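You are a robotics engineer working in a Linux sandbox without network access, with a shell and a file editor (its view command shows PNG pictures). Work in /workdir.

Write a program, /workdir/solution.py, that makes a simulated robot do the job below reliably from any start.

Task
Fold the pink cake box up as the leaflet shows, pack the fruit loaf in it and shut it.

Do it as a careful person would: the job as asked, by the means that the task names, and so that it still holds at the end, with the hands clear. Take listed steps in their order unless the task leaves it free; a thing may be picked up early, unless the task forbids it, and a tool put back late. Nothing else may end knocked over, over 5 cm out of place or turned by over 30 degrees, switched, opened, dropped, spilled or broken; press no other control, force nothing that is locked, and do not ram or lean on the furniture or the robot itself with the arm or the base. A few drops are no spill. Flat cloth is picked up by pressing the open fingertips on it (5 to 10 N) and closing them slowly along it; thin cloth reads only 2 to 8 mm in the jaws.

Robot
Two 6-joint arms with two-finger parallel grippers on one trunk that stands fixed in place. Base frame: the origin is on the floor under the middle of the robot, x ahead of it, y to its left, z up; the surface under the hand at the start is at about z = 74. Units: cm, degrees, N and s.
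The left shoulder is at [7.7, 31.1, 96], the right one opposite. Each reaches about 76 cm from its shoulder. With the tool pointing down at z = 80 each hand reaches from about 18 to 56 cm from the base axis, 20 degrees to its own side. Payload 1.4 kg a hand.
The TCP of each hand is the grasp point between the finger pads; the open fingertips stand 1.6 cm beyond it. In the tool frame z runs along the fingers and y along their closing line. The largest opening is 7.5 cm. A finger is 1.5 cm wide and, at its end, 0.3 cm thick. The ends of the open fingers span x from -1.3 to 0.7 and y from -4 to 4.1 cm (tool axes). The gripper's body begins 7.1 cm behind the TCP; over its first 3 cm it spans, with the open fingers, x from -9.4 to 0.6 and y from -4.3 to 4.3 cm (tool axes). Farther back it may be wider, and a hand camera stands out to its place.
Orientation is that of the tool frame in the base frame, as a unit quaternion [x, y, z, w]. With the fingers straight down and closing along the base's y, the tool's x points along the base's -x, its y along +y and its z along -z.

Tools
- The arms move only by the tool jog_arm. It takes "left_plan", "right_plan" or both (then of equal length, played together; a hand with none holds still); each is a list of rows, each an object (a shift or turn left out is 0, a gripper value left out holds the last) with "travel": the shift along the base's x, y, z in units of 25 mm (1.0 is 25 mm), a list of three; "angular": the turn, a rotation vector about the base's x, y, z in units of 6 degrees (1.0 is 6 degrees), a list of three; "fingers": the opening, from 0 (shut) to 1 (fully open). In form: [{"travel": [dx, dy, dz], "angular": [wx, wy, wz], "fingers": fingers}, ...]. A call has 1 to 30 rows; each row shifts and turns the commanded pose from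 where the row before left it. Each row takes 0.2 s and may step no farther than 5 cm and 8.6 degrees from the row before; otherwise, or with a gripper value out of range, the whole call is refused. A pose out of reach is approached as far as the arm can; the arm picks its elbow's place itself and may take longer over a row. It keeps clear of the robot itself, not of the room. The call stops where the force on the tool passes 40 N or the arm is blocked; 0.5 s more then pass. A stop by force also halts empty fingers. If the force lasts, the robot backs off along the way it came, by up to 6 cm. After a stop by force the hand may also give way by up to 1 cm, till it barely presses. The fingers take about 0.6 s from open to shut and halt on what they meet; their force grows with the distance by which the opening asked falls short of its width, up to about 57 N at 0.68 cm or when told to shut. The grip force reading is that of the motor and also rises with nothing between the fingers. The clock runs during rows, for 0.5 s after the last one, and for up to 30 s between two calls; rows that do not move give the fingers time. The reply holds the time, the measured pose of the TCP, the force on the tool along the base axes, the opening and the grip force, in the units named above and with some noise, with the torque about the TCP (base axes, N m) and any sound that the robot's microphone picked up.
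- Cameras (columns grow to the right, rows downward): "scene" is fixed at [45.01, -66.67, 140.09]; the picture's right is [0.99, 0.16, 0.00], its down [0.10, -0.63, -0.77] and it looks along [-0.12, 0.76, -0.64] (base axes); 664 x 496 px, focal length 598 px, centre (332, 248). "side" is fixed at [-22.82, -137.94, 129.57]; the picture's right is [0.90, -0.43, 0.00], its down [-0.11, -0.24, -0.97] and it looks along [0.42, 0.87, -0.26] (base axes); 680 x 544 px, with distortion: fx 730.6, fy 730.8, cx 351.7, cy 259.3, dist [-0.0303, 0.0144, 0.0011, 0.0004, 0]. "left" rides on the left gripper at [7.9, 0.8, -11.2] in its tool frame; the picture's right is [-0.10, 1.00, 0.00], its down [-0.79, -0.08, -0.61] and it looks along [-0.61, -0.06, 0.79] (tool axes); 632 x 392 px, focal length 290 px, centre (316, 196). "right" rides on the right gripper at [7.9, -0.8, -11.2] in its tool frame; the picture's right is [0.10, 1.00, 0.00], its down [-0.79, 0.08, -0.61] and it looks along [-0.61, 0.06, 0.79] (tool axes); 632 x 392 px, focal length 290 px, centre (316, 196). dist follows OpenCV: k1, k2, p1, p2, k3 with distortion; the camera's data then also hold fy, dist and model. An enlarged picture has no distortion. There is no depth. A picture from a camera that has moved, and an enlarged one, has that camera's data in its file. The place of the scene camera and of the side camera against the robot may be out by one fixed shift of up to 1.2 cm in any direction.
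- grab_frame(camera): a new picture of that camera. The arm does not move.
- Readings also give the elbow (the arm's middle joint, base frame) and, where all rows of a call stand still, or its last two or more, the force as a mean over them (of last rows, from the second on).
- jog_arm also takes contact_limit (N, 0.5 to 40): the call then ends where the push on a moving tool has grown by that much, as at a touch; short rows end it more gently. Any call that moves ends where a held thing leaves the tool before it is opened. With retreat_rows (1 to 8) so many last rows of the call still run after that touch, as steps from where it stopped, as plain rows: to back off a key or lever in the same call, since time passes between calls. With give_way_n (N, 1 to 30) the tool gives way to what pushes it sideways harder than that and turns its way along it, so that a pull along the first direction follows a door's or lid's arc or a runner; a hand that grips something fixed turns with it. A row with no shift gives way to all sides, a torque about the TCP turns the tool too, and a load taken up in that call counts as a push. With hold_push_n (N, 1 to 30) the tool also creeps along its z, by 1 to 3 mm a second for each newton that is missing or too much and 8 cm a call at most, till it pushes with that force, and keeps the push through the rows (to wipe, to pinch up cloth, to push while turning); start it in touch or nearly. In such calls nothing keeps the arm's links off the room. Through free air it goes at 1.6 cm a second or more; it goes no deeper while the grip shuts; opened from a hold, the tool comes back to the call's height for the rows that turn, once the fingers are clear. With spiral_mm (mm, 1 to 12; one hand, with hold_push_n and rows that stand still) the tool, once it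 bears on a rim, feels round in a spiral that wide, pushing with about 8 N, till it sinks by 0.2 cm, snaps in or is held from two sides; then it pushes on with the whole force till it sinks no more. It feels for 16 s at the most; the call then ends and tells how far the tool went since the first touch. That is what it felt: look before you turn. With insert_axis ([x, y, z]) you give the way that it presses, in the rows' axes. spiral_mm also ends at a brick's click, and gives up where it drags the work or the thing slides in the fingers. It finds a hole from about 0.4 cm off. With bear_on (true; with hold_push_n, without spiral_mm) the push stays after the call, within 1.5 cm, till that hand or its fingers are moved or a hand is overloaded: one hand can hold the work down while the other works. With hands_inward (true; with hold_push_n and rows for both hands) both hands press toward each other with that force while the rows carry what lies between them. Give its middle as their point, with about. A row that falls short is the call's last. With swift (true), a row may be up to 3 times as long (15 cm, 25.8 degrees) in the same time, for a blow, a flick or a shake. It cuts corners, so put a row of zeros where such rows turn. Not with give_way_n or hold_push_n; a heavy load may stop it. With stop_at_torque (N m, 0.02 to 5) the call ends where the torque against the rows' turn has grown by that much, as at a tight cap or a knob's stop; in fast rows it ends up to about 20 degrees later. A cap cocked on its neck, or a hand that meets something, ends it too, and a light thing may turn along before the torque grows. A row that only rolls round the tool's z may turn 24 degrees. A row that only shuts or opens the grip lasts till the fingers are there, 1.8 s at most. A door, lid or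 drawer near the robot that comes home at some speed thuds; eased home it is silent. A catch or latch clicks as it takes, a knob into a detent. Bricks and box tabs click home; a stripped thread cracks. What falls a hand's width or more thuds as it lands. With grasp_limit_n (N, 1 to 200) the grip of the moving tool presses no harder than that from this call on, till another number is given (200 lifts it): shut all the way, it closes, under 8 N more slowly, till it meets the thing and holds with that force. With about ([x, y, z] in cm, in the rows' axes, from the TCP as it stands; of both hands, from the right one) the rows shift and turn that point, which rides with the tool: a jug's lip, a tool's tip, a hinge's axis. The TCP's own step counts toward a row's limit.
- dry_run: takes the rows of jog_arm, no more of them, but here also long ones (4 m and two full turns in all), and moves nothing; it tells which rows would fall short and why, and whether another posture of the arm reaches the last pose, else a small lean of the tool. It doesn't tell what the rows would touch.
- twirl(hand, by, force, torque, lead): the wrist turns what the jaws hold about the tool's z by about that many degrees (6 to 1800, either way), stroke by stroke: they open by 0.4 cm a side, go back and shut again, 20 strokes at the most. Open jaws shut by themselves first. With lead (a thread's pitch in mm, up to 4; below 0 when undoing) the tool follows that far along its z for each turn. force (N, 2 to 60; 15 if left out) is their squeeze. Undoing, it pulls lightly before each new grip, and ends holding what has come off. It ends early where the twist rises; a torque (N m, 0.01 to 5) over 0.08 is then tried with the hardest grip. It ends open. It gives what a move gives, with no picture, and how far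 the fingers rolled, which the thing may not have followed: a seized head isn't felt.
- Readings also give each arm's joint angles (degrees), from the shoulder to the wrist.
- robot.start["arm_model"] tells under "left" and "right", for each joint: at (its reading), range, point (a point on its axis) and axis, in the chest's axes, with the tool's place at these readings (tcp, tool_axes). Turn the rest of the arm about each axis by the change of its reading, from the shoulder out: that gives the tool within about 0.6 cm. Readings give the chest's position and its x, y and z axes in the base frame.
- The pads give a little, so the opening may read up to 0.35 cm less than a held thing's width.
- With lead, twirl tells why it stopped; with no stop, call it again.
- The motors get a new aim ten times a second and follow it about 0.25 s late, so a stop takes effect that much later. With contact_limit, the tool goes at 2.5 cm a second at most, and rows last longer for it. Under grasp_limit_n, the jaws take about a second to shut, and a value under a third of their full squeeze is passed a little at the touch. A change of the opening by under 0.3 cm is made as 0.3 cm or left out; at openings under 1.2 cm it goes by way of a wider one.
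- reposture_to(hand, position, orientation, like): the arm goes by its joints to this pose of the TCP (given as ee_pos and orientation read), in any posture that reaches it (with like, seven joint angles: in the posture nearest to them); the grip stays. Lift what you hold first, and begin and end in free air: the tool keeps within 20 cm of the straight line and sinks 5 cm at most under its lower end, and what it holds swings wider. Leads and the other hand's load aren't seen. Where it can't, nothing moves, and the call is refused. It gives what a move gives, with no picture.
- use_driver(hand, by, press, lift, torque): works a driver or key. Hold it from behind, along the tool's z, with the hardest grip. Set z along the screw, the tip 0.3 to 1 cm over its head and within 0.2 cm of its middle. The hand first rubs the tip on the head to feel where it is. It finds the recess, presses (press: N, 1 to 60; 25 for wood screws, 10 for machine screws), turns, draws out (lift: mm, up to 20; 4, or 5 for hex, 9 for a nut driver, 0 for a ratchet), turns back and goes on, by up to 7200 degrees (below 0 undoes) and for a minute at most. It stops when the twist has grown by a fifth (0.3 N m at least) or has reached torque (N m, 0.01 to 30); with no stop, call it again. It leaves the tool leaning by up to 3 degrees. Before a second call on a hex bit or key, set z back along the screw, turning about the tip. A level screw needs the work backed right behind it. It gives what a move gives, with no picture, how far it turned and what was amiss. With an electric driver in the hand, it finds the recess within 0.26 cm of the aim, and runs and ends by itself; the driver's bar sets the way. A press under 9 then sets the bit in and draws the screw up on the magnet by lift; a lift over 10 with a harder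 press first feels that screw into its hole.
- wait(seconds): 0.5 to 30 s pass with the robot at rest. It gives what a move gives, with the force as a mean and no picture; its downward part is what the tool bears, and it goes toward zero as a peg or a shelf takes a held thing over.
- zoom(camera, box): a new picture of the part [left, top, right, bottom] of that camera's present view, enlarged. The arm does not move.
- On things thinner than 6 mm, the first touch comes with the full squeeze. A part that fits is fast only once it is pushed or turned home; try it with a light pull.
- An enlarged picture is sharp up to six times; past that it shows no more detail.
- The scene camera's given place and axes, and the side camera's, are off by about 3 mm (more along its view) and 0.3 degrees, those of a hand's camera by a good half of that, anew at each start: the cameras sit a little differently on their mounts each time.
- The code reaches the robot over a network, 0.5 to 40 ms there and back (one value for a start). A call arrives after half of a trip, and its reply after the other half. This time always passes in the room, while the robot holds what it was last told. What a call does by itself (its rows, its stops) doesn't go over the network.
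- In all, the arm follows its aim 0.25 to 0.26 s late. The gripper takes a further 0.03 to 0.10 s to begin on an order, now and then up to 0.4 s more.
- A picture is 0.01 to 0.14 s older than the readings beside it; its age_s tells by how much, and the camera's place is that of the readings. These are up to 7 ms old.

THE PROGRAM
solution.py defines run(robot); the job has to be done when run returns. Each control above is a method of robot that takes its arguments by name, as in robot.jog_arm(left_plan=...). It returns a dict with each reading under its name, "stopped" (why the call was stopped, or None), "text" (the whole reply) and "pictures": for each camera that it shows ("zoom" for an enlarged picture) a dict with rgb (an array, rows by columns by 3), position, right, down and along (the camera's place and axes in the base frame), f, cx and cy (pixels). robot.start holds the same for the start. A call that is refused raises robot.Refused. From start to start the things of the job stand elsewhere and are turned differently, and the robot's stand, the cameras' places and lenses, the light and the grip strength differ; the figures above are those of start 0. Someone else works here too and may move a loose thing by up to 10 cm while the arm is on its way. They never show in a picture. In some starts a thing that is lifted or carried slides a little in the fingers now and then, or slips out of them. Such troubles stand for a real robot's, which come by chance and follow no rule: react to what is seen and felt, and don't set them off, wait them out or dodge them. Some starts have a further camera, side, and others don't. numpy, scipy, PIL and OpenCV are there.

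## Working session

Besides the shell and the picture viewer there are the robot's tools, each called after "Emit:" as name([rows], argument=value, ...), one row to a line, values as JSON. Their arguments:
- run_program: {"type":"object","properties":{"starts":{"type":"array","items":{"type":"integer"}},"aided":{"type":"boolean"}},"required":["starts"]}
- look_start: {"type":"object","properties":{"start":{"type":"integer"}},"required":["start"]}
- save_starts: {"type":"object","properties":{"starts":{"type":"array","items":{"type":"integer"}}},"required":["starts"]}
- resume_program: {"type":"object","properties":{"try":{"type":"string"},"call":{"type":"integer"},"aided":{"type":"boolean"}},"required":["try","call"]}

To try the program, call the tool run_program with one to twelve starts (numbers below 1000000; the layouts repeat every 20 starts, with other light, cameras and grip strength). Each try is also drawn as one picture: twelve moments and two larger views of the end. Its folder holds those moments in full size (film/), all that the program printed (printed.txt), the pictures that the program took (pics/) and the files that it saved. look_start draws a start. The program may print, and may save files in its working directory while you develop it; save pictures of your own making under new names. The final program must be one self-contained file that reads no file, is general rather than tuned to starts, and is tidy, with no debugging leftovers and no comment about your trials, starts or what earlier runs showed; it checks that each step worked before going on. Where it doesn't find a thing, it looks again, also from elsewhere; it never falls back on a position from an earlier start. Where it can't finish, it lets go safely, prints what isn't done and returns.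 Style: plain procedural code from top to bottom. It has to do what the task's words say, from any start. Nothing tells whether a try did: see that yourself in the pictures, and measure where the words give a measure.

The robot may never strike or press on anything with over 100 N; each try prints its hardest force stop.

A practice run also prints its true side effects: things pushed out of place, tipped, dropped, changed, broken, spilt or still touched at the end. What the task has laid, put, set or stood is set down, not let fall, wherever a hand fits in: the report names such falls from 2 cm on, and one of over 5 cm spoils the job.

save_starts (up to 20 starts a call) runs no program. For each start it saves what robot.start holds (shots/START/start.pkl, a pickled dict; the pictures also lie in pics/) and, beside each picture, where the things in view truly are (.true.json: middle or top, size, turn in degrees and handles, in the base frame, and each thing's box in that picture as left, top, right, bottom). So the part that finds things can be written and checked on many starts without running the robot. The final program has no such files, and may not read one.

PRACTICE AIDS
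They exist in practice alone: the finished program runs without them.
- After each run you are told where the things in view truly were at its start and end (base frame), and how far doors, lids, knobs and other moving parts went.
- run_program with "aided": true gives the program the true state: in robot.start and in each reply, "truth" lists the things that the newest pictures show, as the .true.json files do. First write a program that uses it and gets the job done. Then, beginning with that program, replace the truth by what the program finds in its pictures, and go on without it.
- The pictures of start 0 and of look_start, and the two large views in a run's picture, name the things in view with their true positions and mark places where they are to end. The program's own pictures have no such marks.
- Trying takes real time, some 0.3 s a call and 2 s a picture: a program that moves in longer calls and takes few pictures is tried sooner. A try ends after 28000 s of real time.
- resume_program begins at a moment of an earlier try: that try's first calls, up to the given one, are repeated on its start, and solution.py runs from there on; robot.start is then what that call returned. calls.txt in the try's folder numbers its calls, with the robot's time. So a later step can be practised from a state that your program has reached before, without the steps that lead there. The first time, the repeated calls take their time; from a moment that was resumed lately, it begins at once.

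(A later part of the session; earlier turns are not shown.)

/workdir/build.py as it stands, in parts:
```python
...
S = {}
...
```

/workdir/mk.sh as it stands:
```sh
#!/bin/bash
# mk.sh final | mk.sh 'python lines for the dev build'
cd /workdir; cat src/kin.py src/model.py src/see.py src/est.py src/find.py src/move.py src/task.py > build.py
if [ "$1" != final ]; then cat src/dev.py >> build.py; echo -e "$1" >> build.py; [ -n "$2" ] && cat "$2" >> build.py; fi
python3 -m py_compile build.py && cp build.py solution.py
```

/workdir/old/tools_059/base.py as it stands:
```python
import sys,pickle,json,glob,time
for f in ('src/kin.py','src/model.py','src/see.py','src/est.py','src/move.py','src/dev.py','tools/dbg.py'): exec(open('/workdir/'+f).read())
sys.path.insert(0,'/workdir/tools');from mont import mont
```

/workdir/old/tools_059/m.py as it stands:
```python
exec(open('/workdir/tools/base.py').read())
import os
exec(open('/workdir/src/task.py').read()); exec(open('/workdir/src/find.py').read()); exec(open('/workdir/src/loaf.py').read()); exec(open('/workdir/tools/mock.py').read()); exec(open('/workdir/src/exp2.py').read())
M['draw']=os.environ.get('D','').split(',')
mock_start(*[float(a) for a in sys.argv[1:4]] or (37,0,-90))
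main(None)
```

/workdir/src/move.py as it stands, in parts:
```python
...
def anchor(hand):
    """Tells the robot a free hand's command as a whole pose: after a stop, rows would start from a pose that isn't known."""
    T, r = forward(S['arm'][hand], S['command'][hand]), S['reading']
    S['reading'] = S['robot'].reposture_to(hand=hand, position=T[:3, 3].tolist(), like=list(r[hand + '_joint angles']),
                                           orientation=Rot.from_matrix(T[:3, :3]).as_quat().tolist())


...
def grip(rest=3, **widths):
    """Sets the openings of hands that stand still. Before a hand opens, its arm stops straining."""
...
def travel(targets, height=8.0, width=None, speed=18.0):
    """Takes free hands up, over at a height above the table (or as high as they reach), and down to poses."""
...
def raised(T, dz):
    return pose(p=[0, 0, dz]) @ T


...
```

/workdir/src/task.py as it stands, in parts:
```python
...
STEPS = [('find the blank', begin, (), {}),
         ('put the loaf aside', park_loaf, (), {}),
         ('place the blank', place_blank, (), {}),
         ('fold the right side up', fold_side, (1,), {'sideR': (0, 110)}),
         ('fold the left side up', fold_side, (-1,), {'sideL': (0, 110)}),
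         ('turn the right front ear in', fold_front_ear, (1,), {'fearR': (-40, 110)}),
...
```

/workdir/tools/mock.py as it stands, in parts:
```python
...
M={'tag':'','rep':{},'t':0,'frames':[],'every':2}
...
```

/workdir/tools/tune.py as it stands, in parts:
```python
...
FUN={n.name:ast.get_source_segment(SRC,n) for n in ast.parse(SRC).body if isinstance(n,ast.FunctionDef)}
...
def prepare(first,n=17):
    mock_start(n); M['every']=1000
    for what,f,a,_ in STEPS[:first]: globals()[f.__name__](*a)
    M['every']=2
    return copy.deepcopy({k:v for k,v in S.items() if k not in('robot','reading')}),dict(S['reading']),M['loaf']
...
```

```bash
cd /workdir && cat src/dev.py; cat tools/m.py; cat lg.sh
```

```text
# ---- dev overlay (never part of the final program)
import pickle, time, sys, os, traceback, contextlib
np.set_printoptions(precision=2, suppress=True, linewidth=200)
NAMES={'front wall':'front','wall top':'top','inner wall':'inner','back wall':'back','lid':'lid','lid flap':'flap','right side':'sideR','left side':'sideL','right lid wing':'wingR','left lid wing':'wingL','right front ear':'fearR','left front ear':'fearL','right back ear':'bearR','left back ear':'bearL'}
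DEV={'n':0,'depth':0,'last':{},'box':None,'loaf':None,'truth':{},'snap':(),'views':[],'stop':99,'resume':None,'retry':True,'keep':True}
def things(): return DEV['truth']
def true_angles(): return {NAMES[n[14:]]:t['now'] for n,t in things().items() if n[14:] in NAMES and 'now' in t}
def true_box():
    t=things().get('pink cake box'); return t and np.array([*t['centre'][:2],t['yaw']])
def true_loaf():
    t=things().get('fruit loaf'); return t and np.array([*t['centre'][:2],t['yaw'],t['centre'][2]-TABLE])
def say(tag,*hands):
    r=S['reading']; a=true_angles()
    s='%s #%d t%.0f '%(tag,S['robot'].n,r['clock'])+' '.join('%s %.0f'%(k,v) for k,v in sorted(a.items()) if abs(v-DEV['last'].get(k,0))>1.5)
    DEV['last'].update({k:v for k,v in a.items() if abs(v-DEV['last'].get(k,0))>1.5})
    if 'lock_front' in tag: s+=' <%.1f %.1f %.1f>'%(a['front'],a['top'],a['inner'])
    for key,now in (('box',true_box()),('loaf',true_loaf())):
        if now is not None and (DEV[key] is None or np.abs((now-DEV[key])*([1,1,0.3,1][:len(now)])).max()>0.25):
            DEV[key]=now; s+=' | %s %s'%(key,now.round(1))
    t=things().get('pink cake box')
    if t and t.get('tilt',0)>3: s+=' tilt %.0f'%t['tilt']
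    for h in hands:
        A=S['aim'][h];T=tool(h)
        s+=' | %s tip %s off %s F %s w %.2f'%(h[0],tip(h).round(1),((apply(T,TIP)-apply(A,TIP))@box()[:3,:3]).round(1),(np.array(r[h+'_force'])@box()[:3,:3]).round(0),r[h+'_width'])
    print(re.sub(r'\[ ','[',re.sub(r' +',' ',s)))
def draw(view,x,scale=1):
    im=cv2.resize(view['pic']['rgb'],None,fx=scale,fy=scale,interpolation=cv2.INTER_CUBIC)
    hid=cv2.resize(view['hidden'].astype(np.uint8),im.shape[1::-1])>0
    im[hid,2]=np.minimum(im[hid,2].astype(int)+50,255)
    R,t,ok=match_outline(view,frames(x),3)
    for r,o in zip(R,ok):
        cv2.circle(im,tuple(np.round(((r[4:6]+0.5)*scale-0.5)*4).astype(int)),5,(0,255,0) if o else (0,80,255),-1,cv2.LINE_AA,2)
    return im
def keep(tag,v,overlay=False):
    DEV['n']+=1
    cv2.imwrite('s%03d_%s.jpg'%(DEV['n'],tag),(draw(v,S['x']) if overlay else v['pic']['rgb'])[:,:,::-1])
def snap(tag,*names,radius=15):
    for n in names: keep(tag+'_'+n,_grab(n,box()[:3,3]+[0,0,3],radius))
def state(): return {k:v for k,v in S.items() if k!='robot'}
class Counted:
    def __init__(s,robot): s._r=robot; s.n=0; s.start=robot.start; s.Refused=robot.Refused; s.take(robot.start)
    def take(s,r): DEV['truth'].update({t['name']:t for t in r.get('truth',[])})
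    def __getattr__(s,k):
        f=getattr(s._r,k)
        def g(**kw):
            s.n+=1
            r=f(**kw); s.take(r)
            for l in r['text'].split('\n'):
                if k in('jog_arm','wait') and not l.startswith(('head pan','left_','right_','clock','chest','left joints','right joints','truth','[','{',' ')): print('  NOTE',s.n,l[:160])
            return r
        return g
def where(depth=2):
    f=sys._getframe(depth)
    while f.f_code.co_name in ('attempt','<listcomp>','<genexpr>','<dictcomp>'): f=f.f_back
    return '%s:%d'%(f.f_code.co_name,f.f_lineno)
def traced(f,hands):
    def g(*a,**k):
        DEV['depth']+=1
        try: return f(*a,**k)
        finally:
            DEV['depth']-=1
            if not DEV['depth']: say(' %s %s'%(f.__name__[0],where()),*hands(a,k))
    return g
move=traced(move,lambda a,k:a[0]); travel=traced(travel,lambda a,k:()); grip=traced(grip,lambda a,k:[h for h in k if h in HANDS]); wait=traced(wait,lambda a,k:())
_grab,_look,_locate,_see_loaf,_attempt=grab,look,locate_box,see_loaf,attempt
def grab(*a,**k):
    v=_grab(*a,**k); DEV['views'].append(v); return v
def report(tag,views,before,extra):
    b=true_box(); t=true_angles(); e=S['x'][:3]-b if b is not None else np.zeros(3); e[2]=wrap(e[2])
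    print('LOOK %d %s #%d agree %s err %s '%(DEV['n']+1,tag,S['robot'].n,' '.join('%d/%d'%tally([v],S['x']) for v in views),e.round(1))+' '.join('%s %.0f/%.0f'%(k,angle(k),v) for k,v in sorted(t.items()) if abs(angle(k)-v)>3.5),'cpu %.1f'%(time.process_time()-DEV['t0']))
    if DEV['keep']:
        pickle.dump({'tag':tag,'before':before,'extra':extra,'truth':(b,t),'arm':S['arm'],'views':[{**{k:v[k] for k in ('name','read','basis') if k in v},'pic':{**v['pic'],'rgb':cv2.imencode('.jpg',v['pic']['rgb'],[1,95,cv2.IMWRITE_JPEG_SAMPLING_FACTOR,cv2.IMWRITE_JPEG_SAMPLING_FACTOR_444])[1]}} for v in views]},open('l%03d.pkl'%(DEV['n']+1),'wb'))
    for v in views: keep(tag.split(':')[0]+'_'+v['name'],v,True)
def look(*a,**k):
    DEV['views']=[]; before=S['x'].copy(),S['P'].copy(); DEV['t0']=time.process_time(); tag=where()
    try: return _look(*a,**k)
    finally: report(tag,DEV['views'],before,k)
def locate_box(views,**k):
    before=S['x'].copy(),S['P'].copy(); DEV['t0']=time.process_time()
    ok=_locate(views,**k); report('locate:%s'%ok,views,before,k or None); return ok
def see_loaf(view,*a):
    s=_see_loaf(view,*a); t=true_loaf()
    print('LOAF',DEV['n']+1,view['name'],s and np.round(s,1),'err',s and t is not None and np.round([s[0]-t[0],s[1]-t[1],(s[2]-t[2]+90)%180-90],1)); keep('loaf_'+view['name'],view)
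    return s
def attempt(action,*a,**k):
    trouble=_attempt(action,*a,**k)
    if trouble:
        print('TROUBLE',action.__name__,a if action.__name__ not in('move','grip') else '',trouble,'#%d'%S['robot'].n)
        if not DEV['retry']: snap('trouble',*[n for n in S['robot'].start['pictures'] if n!='scene']); raise SystemExit
    return trouble
def checkpoint(name):
    pickle.dump((state(),S['robot'].n,S['robot'].start,{k:DEV[k] for k in ('truth','last')}),open('cp_%s.pkl'%name,'wb'))
def restore(robot,path):
    s,robot.n,robot.start,d=pickle.load(open(path,'rb')); S.update(s); DEV.update(d); S['robot']=robot
def main(robot):
    first=0
    if DEV['resume']:
        path,first=glob_one(robot.start); restore(robot,path)
    else:
        start_estimate(); start_motion(robot)
    for k,(what,*step) in enumerate(STEPS):
        if k<first: continue
        if k>=DEV['stop']: checkpoint(k); print('STOP %d #%d t%.0f'%(k,robot.n,S['reading']['clock'])); break
        checkpoint(k); print('STEP %d %s #%d t%.0f'%(k,what,robot.n,S['reading']['clock']))
        trouble=do_step(*step)
        if trouble:
            clear_hands(); print('GAVE UP',what,trouble); break
    else: print('FINISHED')
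    print('END',' '.join('%s %.0f'%kv for kv in sorted(true_angles().items())),'box',true_box(),'loaf',true_loaf(),'t%.0f'%S['reading']['clock'])
def glob_one(start):
    import glob
    best=None
    for log in glob.glob('/workdir/runs/%03d_*/log.txt'%DEV['resume']):
        for m in re.finditer(r'^(?:STEP|STOP) (\d+) .*?t(\d+)$',open(log).read(),re.M):
            if abs(int(m[2])-start['clock'])<6:
                path=log.replace('log.txt','cp_%s.pkl'%m[1]); r=pickle.load(open(path,'rb'))[0]['reading']
                d=sum(np.abs(np.array(r[h+'_ee_pos'])-start[h+'_ee_pos']).sum() for h in HANDS)+0.001*abs(r['clock']-start['clock'])
                if best is None or d<best[0]: best=d,path,int(m[1])
    print('RESUME',best)
    return best[1:]
def run(robot):
    with open('log.txt','w',buffering=1) as f, contextlib.redirect_stdout(f):
        try: main(Counted(robot))
        except SystemExit: pass
        except Exception: print(traceback.format_exc()[-1200:])
# m.py start first last [touch]
exec(open('/workdir/tools/base.py').read()); exec(open('/workdir/tools/mock.py').read())
M['draw']=os.environ.get('D','').split(',')
first,last=int(sys.argv[2]),int(sys.argv[3])
for n in eval('['+sys.argv[1]+']'):
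    print('START',n); mock_start(n)
    if last<=3: EASELS=({12:(46,19.5),8:(49.5,20),3:(46,29),2:(47,42),0:(67,16),9:(64,17),15:(55,18.5),7:(51,31),14:(55,26),17:(56,25),1:(55,30),16:(54,29)}.get(n,(56,30)),)
    for k,(what,f,a,_) in enumerate(STEPS[:last]):
        M['touch']=len(sys.argv)>4 and k>=first; M['every']=2 if k>=first else 1000
        if last>3 and k>=first: print('--',k,what,'t%.0f'%M['t'],S['x'][:3])
        try: globals()[f.__name__](*a)
        except Failed as e: print('FAILED',k,what,e); break
#!/bin/bash
# lg.sh run [pattern] : summary of logs
cd /workdir; for d in runs/$1*; do echo "== $d"; grep -E "${2:-LOOK|NOTE|TROUBLE|Trace|Error|STOP|GAVE|END|STEP}" $d/log.txt | sed -E 's/  */ /g; s/ cpu [0-9.]+//; s/\[ /[/g' | cut -c1-${W:-170}; done
```

```bash
cd /workdir && cat /tmp/w.py; echo ----; cat tools/base.py; echo ----; cat tools/mock.py; echo; cat tools/tune.py
```

```text
exec(open('/workdir/tools/tune.py').read())
exec(FUN['find_box'],globals()); say=_say; M['touch']=True
def locate_box(*a,**k): return False
for k in (10,11,12,13,14,15):
    s0=say; say=lambda *a,**k:None; prepare(k+1 if k<15 else k); say=s0; M['rep']={}
    print(k,S['x'][:3]); 
    try: find_box(back=(0,1))
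    except Failed as e: print(e)
----
import sys,pickle,json,glob,time,os
exec(compile(''.join(open('/workdir/src/%s.py'%f).read() for f in ('kin','model','see','est','find','move','task')),'build','exec'))
np.set_printoptions(precision=2, suppress=True, linewidth=200)
sys.path.insert(0,'/workdir/tools');from mont import mont
----
# offline kinematic stand-in: exec after tools/base.py and task files
from scipy.spatial import ConvexHull
def boxpts(x,y,z): return np.array([(a,b,c) for a in x for b in y for c in z],float)
def hand_parts(h,w):
    P={}
    for s in (1,-1):
        lev=lambda z,x0,t: boxpts([x0,0.6],[s*w/2,s*(w/2+t)],[z])
        P['f%+d'%s]=np.vstack([lev(1.6,-0.85,0.3),lev(-2.4,-5.6,1.5)])
        P['u%+d'%s]=np.vstack([lev(-2.4,-5.6,1.5),lev(-3.7,-9.4,2.0),lev(-6.3,-9.4,2.3)])
    P['rail']=boxpts([-9.4,0.8],[-4.4,4.4],[-8.6,-6.3])
    a=np.arange(8)*np.pi/4
    P['cyl']=np.array([(-4.4+3.1*np.cos(t),3.1*np.sin(t),z) for t in a for z in (-8.6,-17)])
    P['plug']=boxpts([-9.6,-6],[-1.5,1.5],[-12,-8.6])
    y=0.8 if h=='left' else -0.8
    P['boom']=boxpts([-1.5,8],[min(0,y)-0.5,max(0,y)+0.5],[-13,-12]); P['cam']=boxpts([7.2,10.4],[y-1.3,y+1.3],[-14,-10.7])
    return P
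def solid(V,step=0.7):
    H=ConvexHull(V); E={tuple(sorted((s[i],s[j]))) for s in H.simplices for i,j in((0,1),(1,2),(0,2))}
    pts=np.vstack([np.linspace(V[i],V[j],int(np.linalg.norm(V[i]-V[j])/step)+2) for i,j in E])
    return np.unique(H.equations.round(5),axis=0),pts
_c={}
def hand_solids(h,w):
    k=(h,round(w*2)/2)
    if k not in _c: _c[k]={n:solid(V) for n,V in hand_parts(*k).items()}
    return _c[k]
PS={n:solid(np.array([(x,y,z) for x,y in p['poly'] for z in (-.14,.14)]),0.5) for n,p in PANELS.items()}
def gap(A,TA,B,TB):
    T=np.linalg.inv(TB)@TA; P=apply(T,A[1]); d=(P@B[0][:,:3].T+B[0][:,3]).max(1).min()
    if d>4: return d
    P=apply(np.linalg.inv(T),B[1]); return min(d,(P@A[0][:,:3].T+A[0][:,3]).max(1).min())
def caps(h,q):
    T,_,p=forward(S['arm'][h],q,True); wr=apply(T,[-4.4,0,-17])
    return {'upper':(p[1],p[2],4.0),'fore':(p[2],p[3],4.0),'wrist':(p[3],p[4],3.8),'neck':(p[4],wr,3.5)}
EASELS=((46,19.5),)
M={'tag':'','rep':{},'t':0,'frames':[],'every':2}
def note(k,v,what):
    r=M['rep'].setdefault(M['tag'],{})
    if k not in r or v<r[k][0]: r[k]=(v,what)
def easel_dist(E):
    return min(np.linalg.norm(np.maximum(np.c_[x0-E[:,0],y0-0.2*np.maximum(E[:,0]-x0,0)-E[:,1],E[:,2]-100.5],0),axis=1).min() for x0,y0 in EASELS)
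def check(q,w,c=''):
    T={h:forward(S['arm'][h],q[h]) for h in HANDS}; H={h:hand_solids(h,w[h]) for h in HANDS}
    W={h:np.vstack([apply(T[h],s[1]) for s in H[h].values()]) for h in HANDS}
    C={h:{n:(np.linspace(a,b,12),r) for n,(a,b,r) in caps(h,q[h]).items()} for h in HANDS}
    if np.linalg.norm(T['left'][:3,3]-T['right'][:3,3])<34:
        note(c+'hands',*min((gap(a,T['left'],b,T['right']),m+'/'+n) for m,a in H['left'].items() for n,b in H['right'].items()))
    for h,o in (HANDS,HANDS[::-1]):
        for n,(P,r) in C[h].items():
            note(c+'arms',np.linalg.norm(P[:,None]-W[o][None,::3],axis=2).min()-r,h[0]+n+'/hand')
            for m,(Q,r2) in C[o].items(): note(c+'arms',np.linalg.norm(P[:,None]-Q[None],axis=2).min()-r-r2,h[0]+n+'/'+m)
        A=np.vstack([W[h]]+[P-[r,0,0] for n,(P,r) in C[h].items() if n in('wrist','neck')])
        note(c+'ped',np.maximum(A[:,0]-16,np.maximum(A[:,2]-88,82-A[:,2])).min(),h[0])
        if not c:
            for n,(E,r) in {'hand':(W[h],0),**C[h]}.items(): note('easel',easel_dist(E)-r,h[0]+n)
        if not c: note('table',*min((apply(T[h],s[1])[:,2].min()-74,h[0]+n) for n,s in H[h].items() if n[0]!='f'))
def mock_follow(goals,widths=None,strains=None,free=False,rest=1,**o):
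    n=len(next(iter(goals.values()))); widths=widths or {}
    for i in range(n):
        for h in goals:
            q=S['goal'][h]=np.array(goals[h][i]); c=q+(strains[h][i] if strains else 0); rg=S['arm'][h]['range']
            room=np.minimum(c-rg[:,0],rg[:,1]-c)+[0,0,-5,0,0,M.get('j6',6)]; note('limit',room.min(),h[0]+'j%d'%(room.argmin()+1))
            if h in widths: S['width'][h]=widths[h][i]
            S['command'][h]=c
        if i%M['every']==0 or i==n-1:
            check(S['goal'],S['width'])
            if any(np.abs(S['command'][h]-S['goal'][h]).max()>1 for h in HANDS): check(S['command'],S['width'],'C')
    M['t']+=0.2*(n+rest)+0.5
    for h in goals: set_reading(h)
def set_reading(h):
    T=forward(S['arm'][h],S['goal'][h]); r=S['reading']
    r[h+'_ee_pos']=T[:3,3]; r[h+'_orientation']=Rot.from_matrix(T[:3,:3]).as_quat(); r[h+'_width']=S['width'][h]
    j=np.zeros(7); j[JOINTS]=S['goal'][h]; r[h+'_joint angles']=j
def touching(margin=0.3):
    out=[]
    for h in HANDS:
        T=forward(S['arm'][h],S['goal'][h])
        for n,F in frames().items():
            d,m=min((gap(a,T,PS[n],F),m) for m,a in hand_solids(h,S['width'][h]).items())
            if d<margin: out.append('%s%s/%s %.1f'%(h[0],m,n,d))
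    return out
def picture(name,views=((25,-60),(10,0),(89,-90)),size=420,span=44):
    ims=[]
    for el,az in views:
        e=turn([0,0,1],az)@turn([0,1,0],-el); R=box()[:3,:3]@e; c=box()[:3,3]+[0,0,8]
        pr=lambda P:np.int32(np.c_[(P-c)@R[:,1],-(P-c)@R[:,2]]*size/span+size/2)
        im=np.full((size,size,3),255,np.uint8); items=[]
        for n,F in frames().items():
            P=apply(F,np.c_[PANELS[n]['poly'],np.zeros(len(PANELS[n]['poly']))]); items.append((P,(200,170,255)))
        for h,col in zip(HANDS,((200,140,100),(110,180,110))):
            T=forward(S['arm'][h],S['goal'][h]); items+=[(apply(T,V),col) for V in hand_parts(h,S['width'][h]).values()]
            for a,b,r in caps(h,S['goal'][h]).values(): cv2.line(im,*map(tuple,pr(np.array([a,b]))),(225,225,225),int(2*r*size/span))
        for P,col in sorted(items,key=lambda i:(i[0]@R[:,0]).mean()):
            u=cv2.convexHull(pr(P)); o=im.copy(); cv2.fillPoly(o,[u],col); im=cv2.addWeighted(o,.7,im,.3,0); cv2.polylines(im,[u],True,(40,40,40))
        ims.append(im)
    im=np.hstack(ims); cv2.putText(im,name,(5,15),0,.5,(0,0,0)); M['frames'].append(im); cv2.imwrite('/workdir/v/m.png',np.vstack(M['frames']))
def mock_start(n=17,place=None,loaf=None):
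    st=pickle.load(open('/workdir/shots/%d/start.pkl'%n,'rb'))
    class Refused(Exception): pass
    class R: start=st
    R.Refused=Refused
    start_estimate(); start_motion(R); S['clicks']=2; S['reading']=dict(st); M['t']=0; M['rep']={}
    T={t['name']:t for f in glob.glob('/workdir/shots/%d/pics/*.true.json'%n) for t in json.load(open(f))['things']}
    b=T['pink cake box']; S['x'][:3]=place or (*b['centre'][:2],b['yaw'])
    M['loaf']=loaf or (*T['fruit loaf']['centre'][:2],T['fruit loaf']['yaw'])
def mock_grip(rest=3,**w):
    for h in HANDS:
        if h in w: S['width'][h]=w[h]; set_reading(h)
LIM={'Chands':3.5,'Carms':5,'Cped':2.5,'hands':3.5,'arms':5,'ped':2.5,'table':1,'limit':10,'easel':2.5}
def say(tag,touch=False,always=False):
    r=M['rep'].pop(M['tag'],{})
    bad=' '.join('%s %.1f %s;'%(k,*v) for k,v in r.items() if v[0]<LIM[k])
    if bad or always: print('%-22s t%.0f'%(tag,M['t']),bad,'|' if touch else '',', '.join(touching()) if touch else '')
    if tag in M.get('draw',()): picture(tag)
follow=mock_follow; grip=mock_grip
def wait(s): M['t']+=s
def settle(*a,**k): pass
def look(*a,**k): return [None]
def find_box(views=()):
    if not views:
        x,y,z=32, np.clip(S['x'][1], -5, 8), 16
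        travel({'left': over(x, y + 14, z), 'right': over(x, y - 14, z)}, z)
def begin(): pass
def grab(*a,**k): return None
def see_loaf(*a): return (*M['loaf'],0)
def require(fact,trouble): pass
def opening(hand):
    w=S['width'][hand]
    return 0.85 if w==0 and np.linalg.norm(tip(hand)-[-2.6,-4.75,3.4])<1.5 else w
_put=put_loaf
def put_loaf(T,w):
    _put(T,w); M['loaf']=(*apply(T,TIP)[:2],180)
def traced(f):
    def g(*a,**k):
        M['depth']=M.get('depth',0)+1
        try: return f(*a,**k)
        finally:
            M['depth']-=1
            if not M['depth']:
                fr=sys._getframe(1); say(' %s:%d'%(fr.f_code.co_name,fr.f_lineno),M.get('touch'),M.get('touch'))
    return g
move=traced(move); travel=traced(travel)

def easel_gap(B):
    P=np.vstack([apply(F,PS[n][1]) for n,F in frames(np.r_[B,S['x'][3:]]).items()]); z=P[:,2]-74
    return easel_dist(P)
_slide=slide_held
def slide_held(hand,*stops):
    st=np.vstack([S['x'][:3],stops])
    note('easel',min(easel_gap(p) for a,b in zip(st,st[1:]) for p in np.linspace(a,b,7)[1:]),'box'); _slide(hand,*stops)

exec(open('/workdir/tools/base.py').read()); exec(open('/workdir/tools/mock.py').read())
import copy,ast
SRC=open('/workdir/src/task.py').read()
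FUN={n.name:ast.get_source_segment(SRC,n) for n in ast.parse(SRC).body if isinstance(n,ast.FunctionDef)}
_say=say
def say(*a,**k): pass
_check=check
def check(q,w,c=''):
    _check(q,w,c)
    if not c:
        for h,ns in M.get('avoid',{}).items():
            T=forward(S['arm'][h],q[h]); F=frames()
            for n in ns: note('card',min(gap(a,T,PS[n],F[n]) for a in hand_solids(h,w[h]).values()),h[0]+n)
LIM['card']=0.5
def prepare(first,n=17):
    mock_start(n); M['every']=1000
    for what,f,a,_ in STEPS[:first]: globals()[f.__name__](*a)
    M['every']=2
    return copy.deepcopy({k:v for k,v in S.items() if k not in('robot','reading')}),dict(S['reading']),M['loaf']
def edit(*subs):
    src=dict(FUN)
    for f,a,b in subs:
        assert a in src[f],(f,a); src[f]=src[f].replace(a,b)
    for f in {s[0] for s in subs}: exec(src[f],globals())
def trial(saved,first,last,verbose=False,shift=(0,0,0)):
    S.update(copy.deepcopy(saved[0])); S['reading']=dict(saved[1]); M['loaf']=saved[2]; M['rep']={}; S['x'][:3]+=shift
    try:
        for what,f,a,_ in STEPS[first:last]: globals()[f.__name__](*a)
    except Failed as e: return -10,str(e)
    r=sorted(((v[0]-LIM[k])*{'limit':0.3,'card':2}.get(k,1),k+' '+v[1]) for k,v in M['rep'][''].items())
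    if verbose: print([(round(float(a),1),b) for a,b in r[:5]])
    return r[0][0]+0.2*min(r[1][0],1.5),r[0][1]
def search(f,x0,sd,n=100,seed=0):
    rng=np.random.default_rng(seed); x=np.array(x0,float); b=f(x); sd=np.array(sd,float)
    for i in range(n):
        y=x+sd*rng.normal(size=len(x))*(1-0.75*i/n); v=f(y)
        if v[0]>b[0]: x,b=y,v
    return x,b
```

```bash
cd /workdir
./mk.sh "DEV.update(retry=True)"; ls runs | tail -5; df -h /workdir | tail -1
```

```text
073_start13
074_start8
075_start13
076_start17
077_start17
/dev/vda        252G  3.9G   78G   5% /
```

```bash
cd /workdir && cat > /tmp/w.py <<'EOF'
exec(open('/workdir/tools/tune.py').read())
mockfind=find_box; mute=say
def locate_box(*a,**k): return False
for k in (10,11,12,13,14,15):
    find_box=mockfind; say=mute
    prepare(k+1 if k<15 else k); M['rep']={}
    print(k,S['x'][:3])
    travel({'left':raised(S['aim']['left'],0.1)},20)
    exec(FUN['find_box'],globals()); say=_say; M['touch']=True
    try: find_box(back=(0,1))
    except Failed as e: print(e)
    M['touch']=False
EOF
python3 /tmp/w.py 2>&1 | tail -50
```

```text
10 [ 36. -11.   0.]
 find_box:7            t346  | 
 find_box:7            t350 limit 6.1 rj4; | 
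 find_box:7            t355  | 
 find_box:7            t360  | 
the box is not to be seen
11 [ 48.5 -10.   18. ]
 find_box:7            t388 limit 8.6 rj4; | 
 find_box:7            t393 limit 6.1 rj4; | 
 find_box:7            t397  | 
 find_box:7            t402  | 
the box is not to be seen
12 [ 37. -13.  31.]
 find_box:7            t423  | 
 find_box:7            t427 limit 6.1 rj4; | 
 find_box:7            t432  | 
 find_box:7            t436  | 
the box is not to be seen
13 [33.  -2.3 -3. ]
 find_box:7            t459  | 
 find_box:7            t464 limit 5.8 rj4; | 
 find_box:7            t468  | 
 find_box:7            t473  | 
the box is not to be seen
14 [33.  -2.3 -3. ]
 find_box:7            t484 limit 5.8 rj4; | 
 find_box:7            t488 limit 5.8 rj4; | 
 find_box:7            t492  | 
 find_box:7            t497  | 
the box is not to be seen
15 [33.  -2.3 -3. ]
 find_box:7            t484 limit 5.8 rj4; | 
 find_box:7            t488 limit 5.8 rj4; | 
 find_box:7            t492  | 
 find_box:7            t497  | 
the box is not to be seen
```

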